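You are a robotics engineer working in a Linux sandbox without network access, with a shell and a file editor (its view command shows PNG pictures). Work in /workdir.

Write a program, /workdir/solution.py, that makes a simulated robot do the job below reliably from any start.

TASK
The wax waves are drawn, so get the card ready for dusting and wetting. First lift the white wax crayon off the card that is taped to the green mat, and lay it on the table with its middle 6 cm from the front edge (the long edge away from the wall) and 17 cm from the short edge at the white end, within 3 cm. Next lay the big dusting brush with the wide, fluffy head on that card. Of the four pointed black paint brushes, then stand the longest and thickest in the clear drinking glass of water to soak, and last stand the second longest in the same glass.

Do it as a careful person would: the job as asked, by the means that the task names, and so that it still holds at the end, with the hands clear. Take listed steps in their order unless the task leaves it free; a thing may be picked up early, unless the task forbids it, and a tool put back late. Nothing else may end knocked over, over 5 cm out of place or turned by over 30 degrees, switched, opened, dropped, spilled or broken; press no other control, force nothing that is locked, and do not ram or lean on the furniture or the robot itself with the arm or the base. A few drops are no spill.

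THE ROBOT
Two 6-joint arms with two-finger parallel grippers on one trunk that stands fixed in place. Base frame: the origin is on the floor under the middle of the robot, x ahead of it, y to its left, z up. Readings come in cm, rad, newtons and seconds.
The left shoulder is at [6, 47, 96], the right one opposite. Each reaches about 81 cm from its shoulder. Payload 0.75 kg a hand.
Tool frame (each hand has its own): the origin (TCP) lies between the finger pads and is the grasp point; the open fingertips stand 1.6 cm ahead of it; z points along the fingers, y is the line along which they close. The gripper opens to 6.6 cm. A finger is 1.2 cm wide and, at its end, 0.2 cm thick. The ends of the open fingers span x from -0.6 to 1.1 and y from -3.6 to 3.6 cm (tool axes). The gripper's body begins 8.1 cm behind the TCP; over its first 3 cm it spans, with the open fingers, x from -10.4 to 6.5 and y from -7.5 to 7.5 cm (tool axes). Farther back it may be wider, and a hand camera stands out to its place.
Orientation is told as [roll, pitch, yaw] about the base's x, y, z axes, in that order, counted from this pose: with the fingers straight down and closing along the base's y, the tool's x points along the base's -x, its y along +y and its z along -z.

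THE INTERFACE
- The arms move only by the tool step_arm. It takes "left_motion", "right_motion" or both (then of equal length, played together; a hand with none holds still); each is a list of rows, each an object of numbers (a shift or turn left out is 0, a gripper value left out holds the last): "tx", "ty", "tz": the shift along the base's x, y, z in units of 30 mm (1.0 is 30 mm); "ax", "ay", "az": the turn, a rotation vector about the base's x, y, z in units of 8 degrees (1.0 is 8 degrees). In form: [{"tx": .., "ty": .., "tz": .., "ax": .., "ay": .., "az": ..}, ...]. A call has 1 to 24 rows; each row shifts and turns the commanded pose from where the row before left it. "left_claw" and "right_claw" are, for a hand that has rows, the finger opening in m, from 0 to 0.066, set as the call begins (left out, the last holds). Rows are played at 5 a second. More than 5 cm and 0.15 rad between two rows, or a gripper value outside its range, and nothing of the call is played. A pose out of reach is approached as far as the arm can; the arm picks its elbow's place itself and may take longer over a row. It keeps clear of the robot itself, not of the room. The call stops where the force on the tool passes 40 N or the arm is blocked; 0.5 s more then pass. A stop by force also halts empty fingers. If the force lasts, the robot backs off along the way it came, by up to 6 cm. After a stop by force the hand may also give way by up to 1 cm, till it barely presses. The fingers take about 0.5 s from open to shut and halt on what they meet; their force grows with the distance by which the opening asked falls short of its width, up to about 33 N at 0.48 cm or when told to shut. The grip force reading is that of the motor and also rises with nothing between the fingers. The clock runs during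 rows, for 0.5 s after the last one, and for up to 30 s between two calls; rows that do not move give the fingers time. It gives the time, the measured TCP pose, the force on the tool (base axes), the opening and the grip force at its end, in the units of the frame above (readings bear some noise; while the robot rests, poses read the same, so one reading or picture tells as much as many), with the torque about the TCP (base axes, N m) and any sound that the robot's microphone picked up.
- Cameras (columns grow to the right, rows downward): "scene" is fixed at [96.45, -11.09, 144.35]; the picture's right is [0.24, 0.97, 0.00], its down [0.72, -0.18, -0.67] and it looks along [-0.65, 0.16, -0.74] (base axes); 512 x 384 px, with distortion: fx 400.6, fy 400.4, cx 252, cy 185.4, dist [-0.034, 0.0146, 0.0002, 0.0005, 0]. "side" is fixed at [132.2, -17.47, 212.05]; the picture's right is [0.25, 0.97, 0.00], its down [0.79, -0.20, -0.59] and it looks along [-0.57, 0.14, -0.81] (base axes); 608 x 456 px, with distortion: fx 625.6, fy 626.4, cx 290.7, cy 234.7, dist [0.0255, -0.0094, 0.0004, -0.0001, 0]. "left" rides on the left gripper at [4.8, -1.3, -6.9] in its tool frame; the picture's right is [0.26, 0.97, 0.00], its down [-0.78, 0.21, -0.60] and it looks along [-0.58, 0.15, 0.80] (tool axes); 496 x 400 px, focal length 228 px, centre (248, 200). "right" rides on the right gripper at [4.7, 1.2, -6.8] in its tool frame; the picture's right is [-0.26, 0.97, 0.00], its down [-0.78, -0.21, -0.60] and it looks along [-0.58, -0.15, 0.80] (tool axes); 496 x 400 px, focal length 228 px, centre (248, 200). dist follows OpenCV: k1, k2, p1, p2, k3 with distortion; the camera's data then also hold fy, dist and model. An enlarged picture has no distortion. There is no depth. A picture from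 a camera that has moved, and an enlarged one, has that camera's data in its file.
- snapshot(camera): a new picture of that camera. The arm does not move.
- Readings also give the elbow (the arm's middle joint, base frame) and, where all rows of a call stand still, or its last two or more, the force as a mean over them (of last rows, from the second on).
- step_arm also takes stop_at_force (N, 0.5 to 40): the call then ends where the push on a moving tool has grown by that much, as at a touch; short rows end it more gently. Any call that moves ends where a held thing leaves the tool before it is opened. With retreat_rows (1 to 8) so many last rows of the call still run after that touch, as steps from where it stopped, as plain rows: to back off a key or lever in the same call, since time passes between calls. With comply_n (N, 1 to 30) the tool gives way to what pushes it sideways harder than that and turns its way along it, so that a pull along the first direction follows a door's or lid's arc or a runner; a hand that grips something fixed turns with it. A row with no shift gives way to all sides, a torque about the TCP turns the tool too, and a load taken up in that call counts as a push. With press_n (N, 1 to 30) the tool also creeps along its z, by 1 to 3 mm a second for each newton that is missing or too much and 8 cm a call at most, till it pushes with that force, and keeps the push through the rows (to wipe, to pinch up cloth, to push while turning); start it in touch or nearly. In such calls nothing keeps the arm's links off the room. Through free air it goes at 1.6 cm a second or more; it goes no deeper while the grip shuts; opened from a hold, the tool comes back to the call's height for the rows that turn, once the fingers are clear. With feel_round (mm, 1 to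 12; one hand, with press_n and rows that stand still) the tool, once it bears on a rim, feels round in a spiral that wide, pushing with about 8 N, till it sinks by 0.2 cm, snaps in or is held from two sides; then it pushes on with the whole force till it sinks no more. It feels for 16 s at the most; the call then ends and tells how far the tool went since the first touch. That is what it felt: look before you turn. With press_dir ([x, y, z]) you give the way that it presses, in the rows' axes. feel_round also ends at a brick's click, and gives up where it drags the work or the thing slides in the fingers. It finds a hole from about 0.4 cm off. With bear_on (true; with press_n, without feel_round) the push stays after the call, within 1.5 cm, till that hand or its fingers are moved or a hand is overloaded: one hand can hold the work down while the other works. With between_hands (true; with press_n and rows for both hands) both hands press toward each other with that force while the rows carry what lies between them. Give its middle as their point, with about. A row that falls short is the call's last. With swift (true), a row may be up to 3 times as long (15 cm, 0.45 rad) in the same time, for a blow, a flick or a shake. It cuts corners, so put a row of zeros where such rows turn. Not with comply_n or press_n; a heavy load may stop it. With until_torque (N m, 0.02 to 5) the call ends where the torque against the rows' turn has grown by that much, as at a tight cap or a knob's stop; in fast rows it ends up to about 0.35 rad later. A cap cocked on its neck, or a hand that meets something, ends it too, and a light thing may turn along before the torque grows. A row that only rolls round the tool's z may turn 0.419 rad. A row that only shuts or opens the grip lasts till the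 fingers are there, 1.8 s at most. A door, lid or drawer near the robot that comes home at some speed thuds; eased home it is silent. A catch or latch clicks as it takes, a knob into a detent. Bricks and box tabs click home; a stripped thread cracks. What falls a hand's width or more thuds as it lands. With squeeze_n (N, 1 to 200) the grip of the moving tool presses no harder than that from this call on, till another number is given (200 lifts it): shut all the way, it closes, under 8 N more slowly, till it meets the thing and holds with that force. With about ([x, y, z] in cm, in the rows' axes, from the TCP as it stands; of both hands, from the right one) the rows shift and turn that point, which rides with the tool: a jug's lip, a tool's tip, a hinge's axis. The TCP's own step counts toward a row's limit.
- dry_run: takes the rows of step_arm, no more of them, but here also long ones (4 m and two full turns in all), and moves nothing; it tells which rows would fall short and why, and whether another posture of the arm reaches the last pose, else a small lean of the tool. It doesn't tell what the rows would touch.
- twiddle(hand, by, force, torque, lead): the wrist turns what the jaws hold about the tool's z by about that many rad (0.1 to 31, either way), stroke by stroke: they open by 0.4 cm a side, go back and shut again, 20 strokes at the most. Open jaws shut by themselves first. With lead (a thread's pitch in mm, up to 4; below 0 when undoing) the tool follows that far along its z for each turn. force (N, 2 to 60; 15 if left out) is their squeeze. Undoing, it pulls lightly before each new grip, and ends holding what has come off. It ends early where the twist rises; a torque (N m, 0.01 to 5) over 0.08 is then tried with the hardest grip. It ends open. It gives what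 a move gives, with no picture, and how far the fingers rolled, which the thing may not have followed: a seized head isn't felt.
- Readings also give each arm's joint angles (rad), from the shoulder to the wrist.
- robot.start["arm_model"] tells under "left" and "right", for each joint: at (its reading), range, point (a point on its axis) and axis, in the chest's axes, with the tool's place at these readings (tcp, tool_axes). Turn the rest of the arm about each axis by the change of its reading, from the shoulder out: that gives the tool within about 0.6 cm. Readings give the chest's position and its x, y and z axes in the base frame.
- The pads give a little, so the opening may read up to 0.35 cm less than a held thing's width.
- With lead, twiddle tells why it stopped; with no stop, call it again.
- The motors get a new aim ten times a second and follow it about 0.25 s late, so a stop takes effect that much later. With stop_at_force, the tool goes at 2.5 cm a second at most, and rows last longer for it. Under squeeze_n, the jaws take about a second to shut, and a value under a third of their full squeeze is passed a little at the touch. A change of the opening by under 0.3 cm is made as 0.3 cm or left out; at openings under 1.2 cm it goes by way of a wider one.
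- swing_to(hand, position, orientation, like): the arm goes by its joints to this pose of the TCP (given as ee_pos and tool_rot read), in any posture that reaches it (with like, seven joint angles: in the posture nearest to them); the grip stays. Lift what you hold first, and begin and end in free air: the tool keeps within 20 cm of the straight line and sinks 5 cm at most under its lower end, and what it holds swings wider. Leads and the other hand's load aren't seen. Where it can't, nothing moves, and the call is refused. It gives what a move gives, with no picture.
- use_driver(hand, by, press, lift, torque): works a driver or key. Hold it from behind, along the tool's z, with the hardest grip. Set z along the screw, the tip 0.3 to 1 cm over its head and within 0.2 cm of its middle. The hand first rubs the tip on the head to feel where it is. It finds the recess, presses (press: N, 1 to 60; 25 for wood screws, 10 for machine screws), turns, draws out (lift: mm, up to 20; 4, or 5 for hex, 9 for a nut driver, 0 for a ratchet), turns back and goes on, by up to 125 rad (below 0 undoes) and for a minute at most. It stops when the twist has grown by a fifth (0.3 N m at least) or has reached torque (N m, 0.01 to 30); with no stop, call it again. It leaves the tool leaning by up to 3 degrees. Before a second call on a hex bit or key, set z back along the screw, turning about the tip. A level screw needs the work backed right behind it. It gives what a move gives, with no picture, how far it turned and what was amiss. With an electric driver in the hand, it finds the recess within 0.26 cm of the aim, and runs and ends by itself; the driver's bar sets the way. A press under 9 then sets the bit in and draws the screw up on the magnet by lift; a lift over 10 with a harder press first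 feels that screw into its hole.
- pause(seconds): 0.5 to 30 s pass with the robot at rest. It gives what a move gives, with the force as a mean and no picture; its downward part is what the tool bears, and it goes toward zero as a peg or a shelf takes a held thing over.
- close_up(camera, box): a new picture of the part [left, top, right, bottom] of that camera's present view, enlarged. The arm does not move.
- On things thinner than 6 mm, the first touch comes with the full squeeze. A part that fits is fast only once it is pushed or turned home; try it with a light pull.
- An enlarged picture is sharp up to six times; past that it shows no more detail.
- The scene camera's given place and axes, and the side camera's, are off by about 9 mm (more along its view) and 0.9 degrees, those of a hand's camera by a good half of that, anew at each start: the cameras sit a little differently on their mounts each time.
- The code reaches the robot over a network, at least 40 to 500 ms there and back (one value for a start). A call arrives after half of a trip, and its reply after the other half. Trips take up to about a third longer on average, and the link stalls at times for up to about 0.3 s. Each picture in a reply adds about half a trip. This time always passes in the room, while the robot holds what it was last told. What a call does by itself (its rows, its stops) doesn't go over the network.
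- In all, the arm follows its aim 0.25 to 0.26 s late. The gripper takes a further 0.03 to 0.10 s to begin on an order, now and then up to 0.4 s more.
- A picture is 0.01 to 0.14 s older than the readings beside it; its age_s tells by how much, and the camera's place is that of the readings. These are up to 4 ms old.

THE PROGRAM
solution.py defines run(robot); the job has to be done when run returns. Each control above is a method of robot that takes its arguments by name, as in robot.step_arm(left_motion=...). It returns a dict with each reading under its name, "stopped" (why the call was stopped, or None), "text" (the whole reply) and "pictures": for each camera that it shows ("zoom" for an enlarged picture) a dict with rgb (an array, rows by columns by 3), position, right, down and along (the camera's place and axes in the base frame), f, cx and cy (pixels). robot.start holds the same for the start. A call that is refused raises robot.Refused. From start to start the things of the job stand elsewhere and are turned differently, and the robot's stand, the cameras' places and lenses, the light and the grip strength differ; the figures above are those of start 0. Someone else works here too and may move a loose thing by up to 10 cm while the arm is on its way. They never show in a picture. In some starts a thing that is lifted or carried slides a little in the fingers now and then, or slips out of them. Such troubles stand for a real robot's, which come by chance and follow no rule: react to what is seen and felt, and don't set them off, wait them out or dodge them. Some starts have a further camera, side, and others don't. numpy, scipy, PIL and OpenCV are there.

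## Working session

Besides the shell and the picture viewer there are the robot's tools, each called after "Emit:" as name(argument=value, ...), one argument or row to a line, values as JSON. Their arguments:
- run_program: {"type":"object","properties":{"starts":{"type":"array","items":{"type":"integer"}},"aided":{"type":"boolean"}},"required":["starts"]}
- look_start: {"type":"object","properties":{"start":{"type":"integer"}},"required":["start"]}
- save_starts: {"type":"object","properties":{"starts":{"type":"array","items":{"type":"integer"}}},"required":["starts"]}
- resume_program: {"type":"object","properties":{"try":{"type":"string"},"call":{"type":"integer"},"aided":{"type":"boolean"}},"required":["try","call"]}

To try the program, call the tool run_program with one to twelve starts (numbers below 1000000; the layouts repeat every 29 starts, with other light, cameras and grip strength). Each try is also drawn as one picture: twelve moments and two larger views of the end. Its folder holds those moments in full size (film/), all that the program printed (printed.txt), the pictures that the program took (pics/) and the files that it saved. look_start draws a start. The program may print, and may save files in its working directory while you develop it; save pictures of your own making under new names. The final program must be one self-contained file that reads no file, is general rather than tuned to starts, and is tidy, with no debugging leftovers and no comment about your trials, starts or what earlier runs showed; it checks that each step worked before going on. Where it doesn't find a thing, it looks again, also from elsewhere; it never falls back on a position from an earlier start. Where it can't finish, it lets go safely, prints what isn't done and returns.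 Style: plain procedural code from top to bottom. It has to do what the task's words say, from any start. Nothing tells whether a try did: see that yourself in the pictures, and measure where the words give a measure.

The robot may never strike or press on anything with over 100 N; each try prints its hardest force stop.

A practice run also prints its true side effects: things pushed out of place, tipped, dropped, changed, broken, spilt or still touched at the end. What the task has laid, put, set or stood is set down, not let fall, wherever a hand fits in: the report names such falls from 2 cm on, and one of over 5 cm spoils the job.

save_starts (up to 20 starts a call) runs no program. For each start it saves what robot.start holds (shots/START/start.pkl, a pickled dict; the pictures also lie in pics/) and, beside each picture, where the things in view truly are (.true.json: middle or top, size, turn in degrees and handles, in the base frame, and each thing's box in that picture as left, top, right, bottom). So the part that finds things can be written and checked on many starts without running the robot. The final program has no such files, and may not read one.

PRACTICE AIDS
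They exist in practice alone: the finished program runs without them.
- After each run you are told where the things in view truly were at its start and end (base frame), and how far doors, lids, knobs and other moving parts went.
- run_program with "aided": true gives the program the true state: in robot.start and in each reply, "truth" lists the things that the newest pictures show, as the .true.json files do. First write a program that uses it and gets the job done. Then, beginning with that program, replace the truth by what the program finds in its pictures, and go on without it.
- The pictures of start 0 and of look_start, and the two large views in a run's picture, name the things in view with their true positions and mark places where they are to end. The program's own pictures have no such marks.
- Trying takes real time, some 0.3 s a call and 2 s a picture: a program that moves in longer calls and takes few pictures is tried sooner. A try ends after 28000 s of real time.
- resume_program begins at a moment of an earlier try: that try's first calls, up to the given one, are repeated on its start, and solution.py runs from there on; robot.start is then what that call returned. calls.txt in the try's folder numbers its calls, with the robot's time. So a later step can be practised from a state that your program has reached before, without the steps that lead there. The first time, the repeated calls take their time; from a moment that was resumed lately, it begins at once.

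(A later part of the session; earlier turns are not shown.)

View /workdir/dev/m1.png

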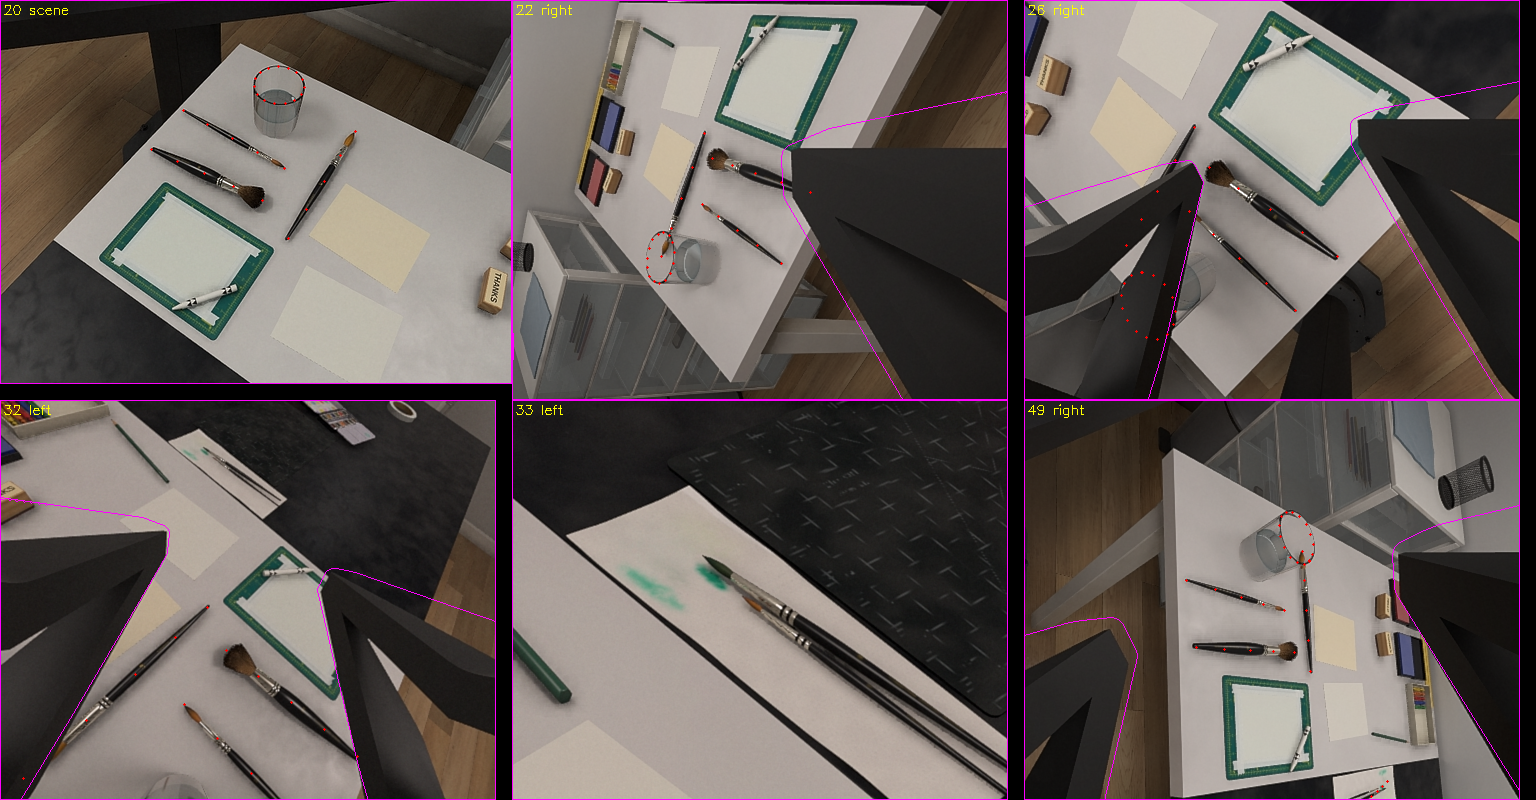

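```bash
cd /workdir && wc -l src/* && cat src/10_head.py src/20_arm.py
```

```text
  211 src/10_head.py
  171 src/20_arm.py
  276 src/30_cam.py
  376 src/40_things.py
  293 src/50_plan.py
  125 src/60_look.py
  187 src/70_job.py
 1639 total
"""Clear the card, lay the dusting brush on it and stand the two longest paint brushes in the glass.

The program first calibrates its cameras and arms on the edges of the mat and the table. It then
finds the things by matching their known shapes in the pictures, plans each grasp and delivery
with clearance checks, and looks again before every touch and after every step.
Lengths are in cm, angles in rad, and poses are 4 x 4 matrices in the base frame.
"""
from itertools import product
from types import SimpleNamespace

import cv2
import numpy as np
from scipy.linalg import block_diag
from scipy.ndimage import gaussian_filter1d, map_coordinates
from scipy.spatial.distance import cdist
from scipy.spatial.transform import Rotation

HANDS = ("left", "right")
CAMERAS = ("scene",) + HANDS
UP = np.array([0.0, 0.0, 1.0])

# The job.
CRAYON, DUSTER, GLASS = "white crayon", "dusting brush", "glass"
THICK, MEDIUM, THIN = "longest paint brush", "second longest paint brush", "third longest paint brush"
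THINGS = (GLASS, DUSTER, THICK, MEDIUM, CRAYON)
STEPS = {CRAYON: "lay the white crayon near the table's front edge",
         DUSTER: "lay the dusting brush on the card",
         THICK: "stand the longest paint brush in the glass",
         MEDIUM: "stand the second longest paint brush in the glass"}
ATTEMPTS = 14
CRAYON_GOAL = (17.0, 6.0)  # from the short edge, from the front edge
CRAYON_TOLERANCE = 3.0

# Sizes of the furniture and the things.
USUAL_TABLE_HEIGHT = 75.0
WHITE_END = (48.0, 70.0)  # along the front edge, toward the wall
MAT_SIZE, MAT_THICKNESS = (14.9, 19.8), 0.2
CARD_SIZE = (10.8, 14.0)
GLASS_HEIGHT, GLASS_FLOOR, GLASS_RIM, WATER_RADIUS, WATER_LEVEL = 9.1, 1.2, 3.88, 3.7, 4.0
STAND_FRONT, STAND_TOP = 17.0, 83.3
FREE_SIDEWAYS, FURNITURE_TOP = 51.0, 104.0  # beyond and below these the hands could meet other furniture

# The channels that are made from each picture.
IS_BLACK, IS_ORANGE, IS_JET, LOG_LIGHT, COOLNESS, DARKNESS, WARMTH = range(7)
# How a stretch of a rod should look: a channel, its weights on the rod and beside it, and a constant.
BLACK, ORANGE, JET = (IS_BLACK, 2, -1, -1), (IS_ORANGE, 2, -1, -1), (IS_JET, 2, -1, -1)
BARE, BEYOND, ANY = (IS_BLACK, -1, 1, 0), (IS_BLACK, -3, 3, 0), (IS_BLACK, 0, 0, 0)
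# The crayon and the brushes are rods. From butt to tip: distance, radius, and the look from there on.
PROFILES = {
    CRAYON: [(0, 0.4, ANY), (9.6, 0.4, ANY)],
    DUSTER: [(-1.2, 0.28, BARE), (0, 0.28, JET), (3, 0.6, JET), (7, 0.88, JET), (9, 0.97, JET), (12.2, 0.8, BARE),
             (15.8, 0.65, ORANGE), (18.9, 1.55, ORANGE), (19.4, 1.4, ANY), (19.8, 0.9, ANY)],
    THICK: [(-2, 0.2, BEYOND), (0, 0.2, BLACK), (5, 0.42, BLACK), (10.5, 0.57, BLACK), (14.55, 0.55, BARE),
            (19.15, 0.38, ORANGE), (20.5, 0.53, ORANGE), (21.7, 0.3, ANY), (22.5, 0.05, ANY)],
    MEDIUM: [(-2, 0.15, BEYOND), (0, 0.15, BLACK), (5, 0.3, BLACK), (10, 0.44, BLACK), (13.3, 0.37, BARE),
             (17.5, 0.27, ORANGE), (18.4, 0.33, ORANGE), (19.1, 0.22, ANY), (20, 0.05, ANY)],
    THIN: [(-2, 0.12, BEYOND), (0, 0.12, BLACK), (9, 0.3, BLACK), (12.3, 0.26, BARE), (16.2, 0.2, ORANGE),
           (17.4, 0.16, ANY), (18.2, 0.05, ANY)]}
CRAYON_PRINT = ([0.95, 1.25, 1.6, 1.9, 2.9, 3.2], [0.3, 0, 0, 1, 1, 0])  # distance from the label's middle, ink
# The height of a lying rod's middle and its slope.
RESTING = {CRAYON: (0.42, 0), DUSTER: (1.0, 0.05), THICK: (0.55, 0), MEDIUM: (0.42, 0.01), THIN: (0.3, 0)}

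# The gripper, in tool axes.
OPEN = 6.6
FINGER_TIP = np.array([0.38, 0.0, 1.6])
FINGER_BALLS = np.array([  # x, y outward from the pad, z, radius
    [0.0, 0.1, 1.48, 0.12], [0.76, 0.1, 1.48, 0.12], [-0.2, 0.4, 0.5, 0.33], [1.0, 0.4, 0.5, 0.33],
    [-0.5, 0.7, -0.7, 0.52], [1.0, 0.7, -0.7, 0.52], [-0.9, 1.15, -2.2, 0.85], [1.1, 1.15, -2.2, 0.85],
    [-1.3, 1.6, -4.0, 1.2], [1.6, 1.6, -4.0, 1.2], [-1.5, 1.7, -6.0, 1.25], [1.7, 1.7, -6.0, 1.25]])
RAIL_BALLS = np.array([[x, y, z, 1.0] for x in (-1.3, 1.3) for y in np.linspace(-6.8, 6.8, 9) for z in (-8.6, -10.2)])
BODY_BALLS = np.array([[0, 0, -11, 3.4], [0, 0, -15, 3.2], [0, 0, -20, 3.6], [-5.5, 0, -11, 2.0], [-8.8, 0, -11.4, 3.3],
                       [3.2, 0, -8.8, 1.5], [5.2, -1.3, -8.1, 1.4], [5.2, 1.3, -8.1, 1.4]])
FINGER_OUTLINE = np.array([[1.668, 1.833, -2.4], [0.855, 0.119, 1.6], [0.85, -0.036, 1.6], [-0.117, -0.045, 1.6],
                           [-1.522, 0.333, -2.4]])

FRICTION = np.array([0.0025, 0.016, 0.006, 0.0025, 0.003, 0.003])  # how far each joint trails its command

# How the things are handled.
GRIP_PLACES = {CRAYON: [0, -1, 1], DUSTER: [-0.5, -2, 0.8, -3.5],  # from the middle toward the tip, the best first
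               THICK: [-2.5, -4, -1, -5.5, -7], MEDIUM: [-2, -3.5, -0.5, -5, -6.5]}
GRIP_PITCHES = np.radians([0, 10, -10, 20, -20, 28, -28, 36, -36, 44, -44])
GRIP_ROLLS = np.radians([0, 8, -8, 15, -15, 20, -20, 23, -23, 26, -26, 30, -30])
HOVER, PRESS, SQUEEZE = 6.5, 0.3, 22.0
GRIP_PLAY, RELEASE_PLAY = 1.5, 1.0  # how much wider than the thing the fingers are opened

# How far a fit may move a lying rod in its own axes, and how well fits have to score.
LYING_SPREAD = np.array([1.0, 0.3, 0, 0, 0, 0.04]) + 1e-9
RAISED_FIT, DOUBTFUL_FIT, GOOD_FIT, SURE_FIT = 0.3, 0.32, 0.42, 0.55

# Where the calibration keeps its numbers: the table's pose and the mat's place and turn on it,
# then for each camera the error of its mount, and for each arm its joint offsets and sag.
SITE, MAT = np.arange(7), np.arange(4, 7)
ERRORS = {"scene": np.arange(7, 13), "left": np.arange(13, 29), "right": np.arange(29, 45)}
ARM_SPREAD = [0.35, 0.35, 0.7] + [0.007] * 3 + [0.01, 0.03, 0.03, 0.025, 0.04, 0.035] + [0.012, 0.02, 0.03, 0.015]
CALIBRATION_SPREAD = np.array([3, 3, 2, 0.06, 1, 1, 0.03] + [0.9] * 3 + [0.015] * 3 + ARM_SPREAD * 2)


class Trouble(Exception):
    """A step can't go on as planned."""


# ---------------------------------------------------------------- geometry

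def unit(vectors):
    return vectors / np.maximum(np.linalg.norm(vectors, axis=-1, keepdims=True), 1e-9)


def dot(a, b):
    return (a * b).sum(-1)


def heading(angle):
    return np.stack([np.cos(angle), np.sin(angle), np.zeros_like(angle)], -1)


def yaw_of(pose):
    return np.arctan2(pose[..., 1, 0], pose[..., 0, 0])


def turn(vectors):
    vectors = np.asarray(vectors, float)
    return Rotation.from_rotvec(vectors.reshape(-1, 3)).as_matrix().reshape(vectors.shape + (3,))


def turn_about(axis, angle):
    return turn(np.multiply.outer(angle, np.eye(3)[axis]))


def turn_between(start, end):
    return Rotation.from_matrix(end[..., :3, :3] @ np.swapaxes(start[..., :3, :3], -1, -2)).as_rotvec()


def frame(axes, origin):
    pose = np.zeros(np.broadcast_shapes(np.shape(axes)[:-2], np.shape(origin)[:-1]) + (4, 4))
    pose[..., :3, :3], pose[..., :3, 3], pose[..., 3, 3] = axes, origin, 1
    return pose


def nudge(change):
    return frame(turn(change[..., 3:]), change[..., :3])


def shifted(pose, shift):
    return frame(pose[..., :3, :3], pose[..., :3, 3] + shift)


def turned(pose, axis, angle):
    """The pose turned about one of its own axes."""
    return pose @ frame(turn_about(axis, angle), np.zeros(3))


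def carry(pose, points):
    """Points given in the pose's own axes, in the base frame."""
    return np.asarray(points) @ np.swapaxes(pose[..., :3, :3], -1, -2) + pose[..., None, :3, 3]


def seen_from(pose, points):
    """Points given in the base frame, in the pose's own axes."""
    return (points - pose[..., None, :3, 3]) @ pose[..., :3, :3]


def grid(*axes):
    """All combinations of the given values, one column for each axis."""
    return np.stack([values.ravel() for values in np.meshgrid(*axes, indexing="ij")], -1).astype(float)


def make_balls(centres, radii):
    """Balls are rows of x, y, z and radius."""
    return np.concatenate([centres, np.broadcast_to(np.reshape(radii, (-1, 1)), centres.shape[:-1] + (1,))], -1)


def corner_gap(first, second):
    """Signed distance from the region in which both measures are negative."""
    return np.hypot(np.maximum(first, 0), np.maximum(second, 0)) + np.minimum(np.maximum(first, second), 0)


def blocked_share(eyes, points, balls, margin=0.7):
    """The share of the points that the balls hide from the eye."""
    rays = points - eyes[..., None, :]
    offsets = balls[..., :3] - eyes[..., None, :]
    along = offsets @ np.swapaxes(unit(rays), -1, -2)
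    near = dot(offsets, offsets)[..., None] - along ** 2 < (balls[..., 3:] + margin) ** 2
    return (near & (along > 0) & (along < np.linalg.norm(rays, axis=-1)[..., None, :])).any(-2).mean(-1)


def ramp(values, low, high):
    return np.clip((values - low) / (high - low), 0, 1)


def slopes(function, values, step=1e-4):
    """A vector function's Jacobian."""
    value = function(values)
    return np.stack([(function(values + step * change) - value) / step for change in np.eye(len(values))], -1)


def with_variants(random, trials, count, scale):
    """The trials of a random search, followed by so many new ones near them."""
    parents = trials[random.integers(len(trials), size=count)]
    return np.concatenate([trials, parents + scale * random.normal(size=parents.shape)])


def climb(score, spread, count=300):
    """The values near zero that score best, by a random search that narrows from the given spread."""
    random = np.random.default_rng(0)
    trials = np.zeros((1, len(spread)))
    for scale in (1, 0.5, 0.3, 0.15, 0.08, 0.04):
        trials = with_variants(random, trials, count, scale)
        trials = trials[np.argsort(-score(trials * spread))[:count // 40]]
    return trials[0] * spread


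# ---------------------------------------------------------------- the arms

def describe_arm(start, hand):
    """Link lengths, joint ranges and camera mount. The left arm's angles are mirrored to match the right's."""
    model = start["arm_model"][hand]
    joints = [0, 1, 3, 4, 5, 6]
    points = np.array(model["point"])[joints] + start["chest position"]
    shoulder, elbow, wrist = points[1], points[2], points[4]
    signs = np.array([-1, 1, 1, -1, 1, -1] if hand == "left" else [1] * 6)
    ranges = np.sort(np.array(model["range"])[joints] * signs[:, None])
    crank = np.arccos(unit(elbow - shoulder)[2]) - model["at"][1]
    ranges[2, 0] = crank
    return SimpleNamespace(
        joints=joints, signs=signs, ranges=ranges, shoulder=shoulder, crank=crank,
        upper=np.linalg.norm(elbow - shoulder), fore=np.linalg.norm(wrist - elbow),
        hand=np.linalg.norm(np.add(model["tcp"], start["chest position"]) - wrist),
        mount=np.linalg.inv(read_pose(start, hand)) @ given_pose(start["pictures"][hand]))


def read_pose(reading, hand):
    axes = Rotation.from_euler("xyz", reading[hand + "_tool_rot"]).as_matrix() @ np.diag([-1.0, 1.0, -1.0])
    return frame(axes, reading[hand + "_ee_pos"])


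def read_angles(world, hand):
    arm = world.arms[hand]
    return np.array(world.reading[hand + "_joint angles"])[arm.joints] * arm.signs


def arm_chain(arm, angles):
    """The elbow, the wrist and the tool's pose at these joint angles."""
    swing = turn_about(2, angles[..., 0])
    elbow = arm.shoulder + arm.upper * (swing @ turn_about(1, angles[..., 1] + arm.crank))[..., 2]
    forearm = swing @ turn_about(1, angles[..., 1] + angles[..., 2])
    wrist = elbow + arm.fore * forearm[..., 2]
    axes = forearm @ turn_about(2, angles[..., 3]) @ turn_about(1, angles[..., 4]) @ turn_about(2, angles[..., 5])
    return elbow, wrist, frame(axes, wrist + arm.hand * axes[..., 2])


def arm_angles(arm, pose):
    """Joint angles, elbow up, for a tool pose. Out of reach, the arm comes out stretched."""
    reach = pose[..., :3, 3] - arm.hand * pose[..., :3, 2] - arm.shoulder
    distance = np.linalg.norm(reach, axis=-1)
    bend = np.arccos(np.clip((distance ** 2 - arm.upper ** 2 - arm.fore ** 2) / (2 * arm.upper * arm.fore), -1, 1))
    lift = np.arccos(reach[..., 2] / distance)
    lift = lift - np.arctan2(arm.fore * np.sin(bend), arm.upper + arm.fore * np.cos(bend))
    swing = np.arctan2(reach[..., 1], reach[..., 0])
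    rest = np.swapaxes(turn_about(2, swing) @ turn_about(1, lift + bend), -1, -2) @ pose[..., :3, :3]
    return np.stack([swing, lift - arm.crank, bend + arm.crank, np.arctan2(rest[..., 1, 2], rest[..., 0, 2]),
                     np.arccos(np.clip(rest[..., 2, 2], -1, 1)), np.arctan2(rest[..., 2, 1], -rest[..., 2, 0])], -1)


def joint_room(arm, angles):
    """How far the joints stay from their stops, from a stretched elbow and from a straight wrist."""
    room = np.minimum(angles - arm.ranges[:, 0], arm.ranges[:, 1] - angles).min(-1)
    return np.minimum(room, angles[..., 4] - 0.1)


def joint_errors(arm, errors, angles):
    """True minus read joint angles: fixed offsets and sag that grows with the hand's lever."""
    elbow, wrist, pose = arm_chain(arm, angles)
    weight = pose[..., :3, 3] - 11 * pose[..., :3, 2]
    outward, forearm = heading(angles[..., 0]), unit(wrist - elbow)
    moment = np.cross(UP, weight - wrist)
    levers = np.stack([dot(weight - arm.shoulder, outward), dot(weight - elbow, outward), dot(moment, forearm),
                       dot(moment, unit(np.cross(forearm, pose[..., :3, 2])))], -1)
    sag = np.zeros_like(angles)
    sag[..., 1:5] = errors[12:] * levers / 50
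    return errors[6:12] + sag


def arm_correction(arm, errors, angles):
    """The motion that takes poses as they are read to where they truly are."""
    true = arm_chain(arm, angles + joint_errors(arm, errors, angles))[2]
    return true @ np.linalg.inv(arm_chain(arm, angles)[2])


def errors_of(world, name):
    return world.calibration[ERRORS[name]]


def tool_pose(world, hand):
    correction = arm_correction(world.arms[hand], errors_of(world, hand), read_angles(world, hand))
    return correction @ read_pose(world.reading, hand)


def opening(world, hand):
    return world.reading[hand + "_gripper_width"]


def finger_balls(width, side):
    return (FINGER_BALLS + [0, width / 2, 0, 0]) * [1, side, 1, 1]


def arm_parts(arm, pose, width):
    """The gripper and the arm as groups of balls, the finger tips first."""
    elbow, wrist, _ = arm_chain(arm, arm_angles(arm, pose))
    groups = [finger_balls(width, 1), finger_balls(width, -1), RAIL_BALLS, *np.split(BODY_BALLS, [3, 5])]
    parts = [make_balls(carry(pose, balls[:, :3]), balls[:, 3]) for balls in groups]
    for start, end in ((wrist, elbow), (elbow, arm.shoulder)):
        centres = start[..., None, :] + np.linspace(0, 0.8, 6)[:, None] * (end - start)[..., None, :]
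        parts.append(make_balls(centres, 4.0))
    return parts


# ---------------------------------------------------------------- moving

def straight_path(arm, start, end, count):
    """Joint angles along a straight line of the tool."""
    share = np.linspace(0, 1, count)[:, None]
    axes = turn(share * turn_between(start, end)) @ start[:3, :3]
    return arm_angles(arm, frame(axes, start[:3, 3] + share * (end - start)[:3, 3]))


def rows_between(poses):
    moves = np.c_[np.diff(poses[:, :3, 3], axis=0) / 3, turn_between(poses[:-1], poses[1:]) / np.radians(8)]
    return [dict(zip(("tx", "ty", "tz", "ax", "ay", "az"), map(float, move))) for move in moves]


def play(world, hand, rows, **options):
    """Play rows and tell why they were stopped, if they were. A stop makes the measured pose the commanded one."""
    world.reading = world.robot.step_arm(**{hand + "_motion": rows}, **options)
    if world.reading["stopped"]:
        world.leads[hand], world.aims[hand] = np.zeros(6), tool_pose(world, hand)
    return world.reading["stopped"]


def follow(world, hand, path, pace):
    """Play a path of true joint angles, at about `pace` cm a row, with each joint's command ahead by its friction."""
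    arm, leads = world.arms[hand], [world.leads[hand]]
    for step in np.diff(path, axis=0):
        leads.append(np.clip(leads[-1] + 8 * step, -FRICTION, FRICTION))
    world.leads[hand], world.aims[hand] = leads[-1], arm_chain(arm, path[-1])[2]
    path = path - joint_errors(arm, errors_of(world, hand), path) + leads
    poses = arm_chain(arm, path)[2]
    steps = np.maximum.reduce([np.linalg.norm(np.diff(poses[:, :3, 3], axis=0), axis=1) / pace,
                               np.linalg.norm(turn_between(poses[:-1], poses[1:]), axis=1) / 0.11,
                               np.abs(np.diff(path, axis=0)).max(1) / 0.15])
    progress = np.r_[0, np.cumsum(steps + 1e-6)]
    marks = np.cumsum(np.r_[0, 0.5, np.ones(int(progress[-1])), 0.5])
    path = np.stack([np.interp(marks / marks[-1] * progress[-1], progress, angles) for angles in path.T], -1)
    rows = rows_between(arm_chain(arm, path)[2]) + [{}]
    for first in range(0, len(rows), 24):
        stopped = play(world, hand, rows[first:first + 24])
        if stopped:
            raise Trouble("the %s hand was stopped (%s)" % (hand, stopped))


def slide(world, hand, targets, pressing=False):
    """Move straight from pose to pose. Each leg starts from the measured pose, and so makes up for what the one
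    before fell short; but a hand that presses on something starts from the pose that it was aiming at."""
    for leg, target in enumerate(targets):
        start = world.aims[hand] if pressing and leg == 0 else tool_pose(world, hand)
        follow(world, hand, straight_path(world.arms[hand], start, target, 30), 1.2)
        NOTE(world, "leg", hand, "off", (tool_pose(world, hand) - target)[:3, 3], "turn", np.degrees(turn_between(target, tool_pose(world, hand))), quiet=np.abs((tool_pose(world, hand) - target)[:3, 3]).max() < 1.0)


def ease(world, hand):
    """Take the lead off the joints' commands, so that the resting hand presses less."""
    angles, lead = read_angles(world, hand), world.leads[hand]
    world.leads[hand] = np.zeros(6)
    play(world, hand, rows_between(arm_chain(world.arms[hand], np.array([angles + lead, angles]))[2]))


def set_opening(world, hand, width, rows=3, **options):
    for _ in range(3):
        if not play(world, hand, [{}] * rows, **{hand + "_claw": width / 100}, **options):
            return
    raise Trouble("the %s fingers are blocked" % hand)
```

```bash
cd /workdir && cat src/50_plan.py
```

```text
# ---------------------------------------------------------------- keeping clear

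def other_hand(hand):
    return HANDS[1 - HANDS.index(hand)]


def arm_balls(arm, pose, width):
    return np.concatenate(arm_parts(arm, pose, width)[:-1], -2)


def present_balls(world, hand):
    return np.concatenate(arm_parts(world.arms[hand], tool_pose(world, hand), opening(world, hand)))


def fixed_gaps(world, hand, balls):
    """Each ball's gap to the robot's stand, the furniture at the sides and the other arm, less a reserve."""
    x, y, z, radius = np.moveaxis(balls, -1, 0)
    other = present_balls(world, other_hand(hand))[::-3]
    arm = (cdist(balls[..., :3].reshape(-1, 3), other[:, :3]) - other[:, 3]).min(1).reshape(x.shape)
    return np.minimum.reduce([corner_gap(x - STAND_FRONT, z - STAND_TOP) - 1, arm - 4,
                              corner_gap(FREE_SIDEWAYS - np.abs(y), z - FURNITURE_TOP)]) - radius


def gaps(world, hand, balls, ignore=(), table=True):
    """The least gap between a set of balls and everything round them."""
    least = fixed_gaps(world, hand, balls)
    if table:
        least = np.minimum(least, balls[..., 2] - balls[..., 3] - table_height(world))
    for name, pose in world.things.items():
        if name not in ignore:
            least = np.minimum(least, thing_gaps(name, pose, balls))
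    return least.min(-1)


def shortfall(value, wanted):
    """A cost that rises from 0 at the wanted value to 1 at nothing."""
    return np.maximum(1 - value / wanted, 0) ** 2


def scene_eye(world):
    return np.array(world.robot.start["pictures"]["scene"]["position"])


def travel(world, hand, goal):
    """Take the hand, with what it holds, through free air to this pose along the clearest of several arcs."""
    arm = world.arms[hand]
    start, end = arm_angles(arm, tool_pose(world, hand)), arm_angles(arm, goal)
    time = np.linspace(0, 1, 41)[:, None]
    smooth, arch = time ** 2 * (3 - 2 * time), np.sin(np.pi * time) ** 0.6
    lifts, timings = grid([0, 0.06, 0.12, 0.2, 0.3, 0.45, 0.6], [0, -1, 1]).T[..., None, None]
    shares = smooth + timings * smooth * (1 - smooth) * [-1, -1, -1, 1, 1, 1]
    paths = start + shares * (end - start) - lifts * arch * np.eye(6)[1]
    poses = arm_chain(arm, paths)[2]
    balls = arm_balls(arm, poses, opening(world, hand))
    costs = 4 * lifts.ravel() + 0.1 * np.abs(timings.ravel())
    if world.load and world.load.hand == hand:
        rods = poses @ world.load.hold
        balls = np.concatenate([balls, rod_balls(world.load.name, rods)], -2)
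        costs = costs + 5 * (table_inset(world, rods[..., :3, 3]) < 4).mean(-1)
    clear = gaps(world, hand, balls)
    best = np.argmin(costs + 3 * shortfall(clear, 4).sum(-1))
    if clear[best].min() < min(0, clear[best, 0] - 0.3):
        raise Trouble("there is no free way for the %s hand" % hand)
    follow(world, hand, paths[best], 2.5 if world.load else 4.0)


# ---------------------------------------------------------------- places to look from

def viewpoints(arm, eyes, target):
    """Tool poses, in all rolls, with the camera at one of these places and the target near the finger tips."""
    eye, roll, tilt = grid(np.arange(len(eyes)), np.arange(16) * np.pi / 8, [0.22, 0.42]).T
    eyes = eyes[eye.astype(int)]
    ways = unit(target - eyes)
    across = unit(np.cross([1.0, 0.1, 0.0], ways))
    axes = np.stack([np.cross(across, ways), across, ways], -1) @ turn_about(2, roll) @ turn_about(1, tilt)
    poses = frame(axes, eyes - axes @ arm.mount[:3, 3])
    return poses[joint_room(arm, arm_angles(arm, poses)) > 0.15]


def viewing_costs(world, hand, poses, points):
    """The costs of a cramped posture, of a long way to it and of points that the hand's camera would not see."""
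    arm = world.arms[hand]
    angles, cameras, balls = arm_angles(arm, poses), poses @ arm.mount, arm_balls(arm, poses, OPEN)
    local, clear = seen_from(cameras, points), gaps(world, hand, balls)
    unseen = np.any(np.abs(local[..., :2]) > local[..., 2:] * [1.0, 0.8], -1).mean(-1)
    for cover in (balls[:, :2 * len(FINGER_BALLS)], present_balls(world, other_hand(hand))):
        unseen += blocked_share(cameras[:, :3, 3], points, cover)
    costs = 3 * shortfall(joint_room(arm, angles), 0.5) + 5 * shortfall(clear, 4) + 4 * unseen
    return np.where(clear > 1, costs + 0.1 * np.abs(angles - read_angles(world, hand)).sum(-1), np.inf)


def watch(world, hand, points):
    """Park the hand at its side, open and out of the fixed camera's way, with its own camera on these points."""
    arm = world.arms[hand]
    eyes = grid([22, 30, 38], np.sign(arm.shoulder[1]) * np.array([35, 41]), [110, 118])
    poses = viewpoints(arm, eyes, points.mean(0))
    costs = viewing_costs(world, hand, poses, points)
    costs += 8 * blocked_share(scene_eye(world), points, arm_balls(arm, poses, OPEN))
    if not np.isfinite(costs.min()):
        raise Trouble("the %s hand has no free place to wait in" % hand)
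    if np.abs(arm_angles(arm, poses[np.argmin(costs)]) - read_angles(world, hand)).max() > 0.12:
        travel(world, hand, poses[np.argmin(costs)])
    if opening(world, hand) < OPEN - 0.5:
        set_opening(world, hand, OPEN, 1)


def inspect(world, hands, points, earlier):
    """Bring one of these hands to see the points against the white table, in a posture unlike the earlier ones."""
    target, options = points.mean(0), []
    for hand in hands:
        arm = world.arms[hand]
        poses = viewpoints(arm, target + grid(np.arange(-24, 19, 6), np.arange(-18, 19, 6), [30]), target)
        eyes = carry(poses, arm.mount[None, :3, 3])
        behind = eyes + (points - eyes) * (eyes[..., 2:] - table_height(world)) / (eyes[..., 2:] - points[:, 2:])
        costs = viewing_costs(world, hand, poses, points) + np.linalg.norm(eyes[:, 0] - target, axis=1) / 8
        costs += 5 * (table_inset(world, behind) < 1).mean(-1)
        for name in soaking(world):
            costs += 4 * ramp(end_on(eyes[:, 0], world.things[name]), 0.85, 0.97)
        for angles in earlier[hand]:
            changes = (arm_angles(arm, poses) - angles) * [2, 2, 1.5, 1.5, 1.5, 0.7]
            costs += 4 * shortfall(np.linalg.norm(changes, axis=1), 3)
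        options += [(cost, hand, pose) for cost, pose in zip(costs, poses) if np.isfinite(cost)]
    if not options:
        raise Trouble("there is no free place to look from")
    _, hand, pose = min(options, key=lambda option: option[0])
    travel(world, hand, pose)
    earlier[hand].append(read_angles(world, hand))
    return hand


# ---------------------------------------------------------------- grips and deliveries

def backed_off(poses, distance):
    return shifted(poses, -np.asarray(distance)[..., None] * poses[..., :3, 2])


def grip_poses(world, name, grips):
    """For grips (place along the rod, pitch toward its tip, roll, half turn): tool poses with the finger tips
    on the ground, and the rod's poses in the tool's axes."""
    along, pitch, roll, half_turn = grips.T
    rods = turned(world.things[name], 0, roll)
    axes = rods[:, :3, :3] @ turn_about(1, np.pi - pitch) @ turn_about(2, half_turn)
    places = rod_points(world.things[name], along)
    poses = frame(axes, places - axes @ FINGER_TIP)
    tips = FINGER_BALLS[:2]
    lowest = (carry(poses, tips[:, :3] * [1, 0, 1])[..., 2] - tips[:, 3]).min(1)
    lowest -= (radius_at(name, along) + 0.1) * np.abs(axes[:, 2, 1])
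    bite = (lowest - ground_height(world, places)) / -axes[:, 2, 2]
    poses = backed_off(poses, -np.clip(bite, 0.1, 1.3))
    return poses, np.linalg.inv(poses) @ rods


def grip_width(name, along):
    return 2 * radius_at(name, along)


def reach_costs(arm, poses):
    room = joint_room(arm, arm_angles(arm, poses))
    return np.where(room > 0.06, 5 * shortfall(room, 0.6), np.inf)


def gap_costs(gap, wanted):
    return np.where(gap > -0.15, 4 * shortfall(gap, wanted), np.inf)


def hand_gaps(world, hand, poses, width, ignore):
    """The gap round the arm, whose fingers alone may touch the table."""
    balls = arm_balls(world.arms[hand], poses, width)
    above = (balls[..., 2] - balls[..., 3])[..., 2 * len(FINGER_BALLS):].min(-1) - table_height(world)
    return np.minimum(gaps(world, hand, balls, ignore, table=False), above - 1)


def grip_options(world, hand, name):
    """Grips that this hand can reach, with their costs."""
    grips = grid(GRIP_PLACES[name], GRIP_PITCHES, GRIP_ROLLS, [0, np.pi])
    poses = grip_poses(world, name, grips)[0]
    arm, place = world.arms[hand], grips[:, 0] - GRIP_PLACES[name][0]
    pitch, roll = np.abs(grips[:, 1:3].T)
    costs = 0.1 * place ** 2 + (pitch / 0.55) ** 4 + (pitch / 0.9) ** 2 + (roll / 0.25) ** 2 + 25 * pitch * roll ** 2
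    costs += reach_costs(arm, poses) + 0.3 * reach_costs(arm, backed_off(poses, HOVER))
    keep = np.argsort(costs)[:min(400, np.isfinite(costs).sum())]
    grips, poses, costs = grips[keep], poses[keep], costs[keep]
    width = grip_width(name, GRIP_PLACES[name][0]) + GRIP_PLAY
    down = np.min([hand_gaps(world, hand, backed_off(poses, back), width, [name]) for back in (0, HOVER / 2)], 0)
    over = hand_gaps(world, hand, backed_off(poses, HOVER), OPEN, [name])
    lifted = gaps(world, hand, rod_balls(name, shifted(world.things[name], -HOVER / 2 * poses[:, :3, 2])), [name])
    costs += gap_costs(down, 1.5) + 0.5 * gap_costs(over, 2) + 0.5 * shortfall(lifted, 1)
    return [SimpleNamespace(hand=hand, grip=grip, cost=cost) for grip, cost in zip(grips, costs) if np.isfinite(cost)]


def crayon_goal(world):
    return on_table(world, CRAYON_GOAL + (0,))[0]


def crayon_miss(world, poses):
    """How far the crayon's middle may be from its goal; it lies a little to either side of the label's middle."""
    return np.linalg.norm((rod_points(poses, [-0.6, 0.6]) - crayon_goal(world))[..., :2], axis=-1).max(-1)


def crayon_places(world):
    """Poses round the crayon's goal, as near to it as the things that lie there allow."""
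    distance, bearing, yaw = grid([0, 0.8, 1.4, 1.8, 2.1, 2.3], np.arange(16) * np.pi / 8, np.arange(36) * np.pi / 18).T
    poses = lying(world, CRAYON, crayon_goal(world) + distance[:, None] * heading(bearing), yaw)
    balls = rod_balls(CRAYON, poses)
    gap = np.min([thing_gaps(name, pose, balls).min(-1) for name, pose in world.things.items() if name != CRAYON], 0)
    miss, inset = crayon_miss(world, poses), table_inset(world, balls[..., :3]).min(-1)
    costs = 0.5 * miss ** 2 + 9 * ramp(miss, 2.1, 2.9) + 2 * gap_costs(gap, 2.5) + 4 * shortfall(inset, 2)
    keep = np.argsort(np.where((distance == 0) & (bearing > 0), np.inf, costs))[:300]
    return poses[keep], costs[keep]


def duster_places(world):
    """Poses along the card that bring both the belly and the head of the dusting brush onto it."""
    mat = mat_frame(world.calibration)
    back, aside, yaw = grid([0.8, 1.7, 2.5], [0, -1.2, 1.2], np.arange(36) * np.pi / 18).T
    ways = heading(yaw_of(mat) + yaw)
    middles = mat[:3, 3] - back[:, None] * ways + aside[:, None] * np.cross(UP, ways)
    poses = lying(world, DUSTER, middles, yaw_of(mat) + yaw)
    return poses, 0.6 * (back - 1.7) ** 2 + 0.5 * aside ** 2 + 6 * np.cos(yaw) ** 2


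def brush_places(world, name):
    """Poses of a paint brush that leans in the glass much as it will rest there."""
    styles = np.array([[0.52, 2.2, 0, 0], [0.45, 1.8, 1.4, 0.5], [0.45, 1.8, -1.4, 0.5], [0.35, 1.7, 0, 1],
                       [0.3, 1.2, 1.7, 2], [0.3, 1.2, -1.7, 2]])  # lean, outward, sideways, cost
    style, bearing = grid(np.arange(len(styles)), np.arange(24) * np.pi / 12).T
    lean, outward, sideways, costs = styles[style.astype(int)].T
    poses = shifted(standing(name, world.things[GLASS], bearing, lean, outward, sideways), 0.3 * UP)
    if name == THICK and MEDIUM in world.things:  # leave room for the hand that takes the next brush
        butts = world.things[GLASS][:3, 3] + 10 * heading(bearing)
        next_grip = rod_points(world.things[MEDIUM], GRIP_PLACES[MEDIUM][:1])
        costs = costs + 4 * shortfall(np.linalg.norm(butts - next_grip, axis=1), 22)
    return poses, costs


def entry_shifts(name, rods):
    """From where a rod is to end to where its way down begins: a paint brush's with its tip over the glass."""
    if name not in (THICK, MEDIUM):
        return np.broadcast_to(5 * UP, rods[..., :3, 3].shape)
    return (GLASS_HEIGHT - GLASS_FLOOR + 2) * UP - 5.2 * rods[..., :3, 0] * [1, 1, 0]


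def plan_delivery(world, hand, name, hold, near=None):
    """The best pose for the rod at its goal, rolled as the hand would have it, and its cost."""
    arm, in_glass = world.arms[hand], name in (THICK, MEDIUM)
    if in_glass:
        rods, costs = brush_places(world, name)
        rolls, roll_weight = np.arange(24) * np.pi / 12, 0
    else:
        rods, costs = crayon_places(world) if name == CRAYON else duster_places(world)
        rolls, roll_weight = np.radians([0, 8, -8, 16, -16, 24, -24]), 11
    rods, costs = turned(rods[:, None], 0, rolls).reshape(-1, 4, 4), (costs[:, None] + roll_weight * rolls ** 2).ravel()
    poses, shifts = rods @ np.linalg.inv(hold), entry_shifts(name, rods)
    costs += reach_costs(arm, poses) + 0.5 * reach_costs(arm, shifted(poses, shifts))
    costs += 2 * ramp(poses[:, 2, 2], -0.6, 0.1) ** 2
    if near is not None:
        costs += 0.3 * np.abs(arm_angles(arm, shifted(poses, shifts)) - near).sum(-1)
    for stage, count in enumerate((500, 60)):
        keep = np.argsort(costs)[:min(count, np.isfinite(costs).sum())]
        rods, poses, shifts, costs = rods[keep], poses[keep], shifts[keep], costs[keep]
        if not len(keep):
            return None, np.inf
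        if stage == 0:
            costs += gap_costs(hand_gaps(world, hand, poses, 2.2, [name]), 2)
            costs += 0.5 * shortfall(gaps(world, hand, rod_balls(name, rods), [name, GLASS], table=False), 0.8)
    way = [shifted(poses, shifts), shifted(poses, shifts / 2), backed_off(poses, HOVER / 2), backed_off(poses, HOVER)]
    costs += gap_costs(np.min([hand_gaps(world, hand, pose, 3, [name]) for pose in way], 0), 2)
    costs += 0.3 * reach_costs(arm, way[-1])
    lowered = np.concatenate([rod_balls(name, shifted(rods, share * shifts)) for share in (0, 0.25, 0.5, 0.75, 1)], 1)
    costs += 1.5 * shortfall(gaps(world, hand, lowered, [name, GLASS], table=False), 0.8)
    if in_glass:
        lower_half = rod_points(way[0] @ hold, np.linspace(0, 9, 5))
        costs += 1.5 * blocked_share(scene_eye(world), lower_half, arm_balls(arm, way[0], 1))
    best = np.argmin(costs)
    return rods[best], costs[best]


def plan_grip(world, name):
    """The hand and the grip that serve best both for taking the rod and for delivering it."""
    options = grip_options(world, "left", name) + grip_options(world, "right", name)
    best, least, deliveries = None, np.inf, {}
    for option in sorted(options, key=lambda option: option.cost):
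        kind = (option.hand, *option.grip[[0, 1, 3]])
        if option.cost > least - 1 or kind in deliveries or len(deliveries) >= (24 if best else 80):
            continue
        deliveries[kind] = plan_delivery(world, option.hand, name, grip_poses(world, name, option.grip[None])[1][0])[1]
        if option.cost + deliveries[kind] < least:
            best, least = option, option.cost + deliveries[kind]
    if best is None:
        raise Trouble("no hand can take the %s to its place" % name)
    return best
```

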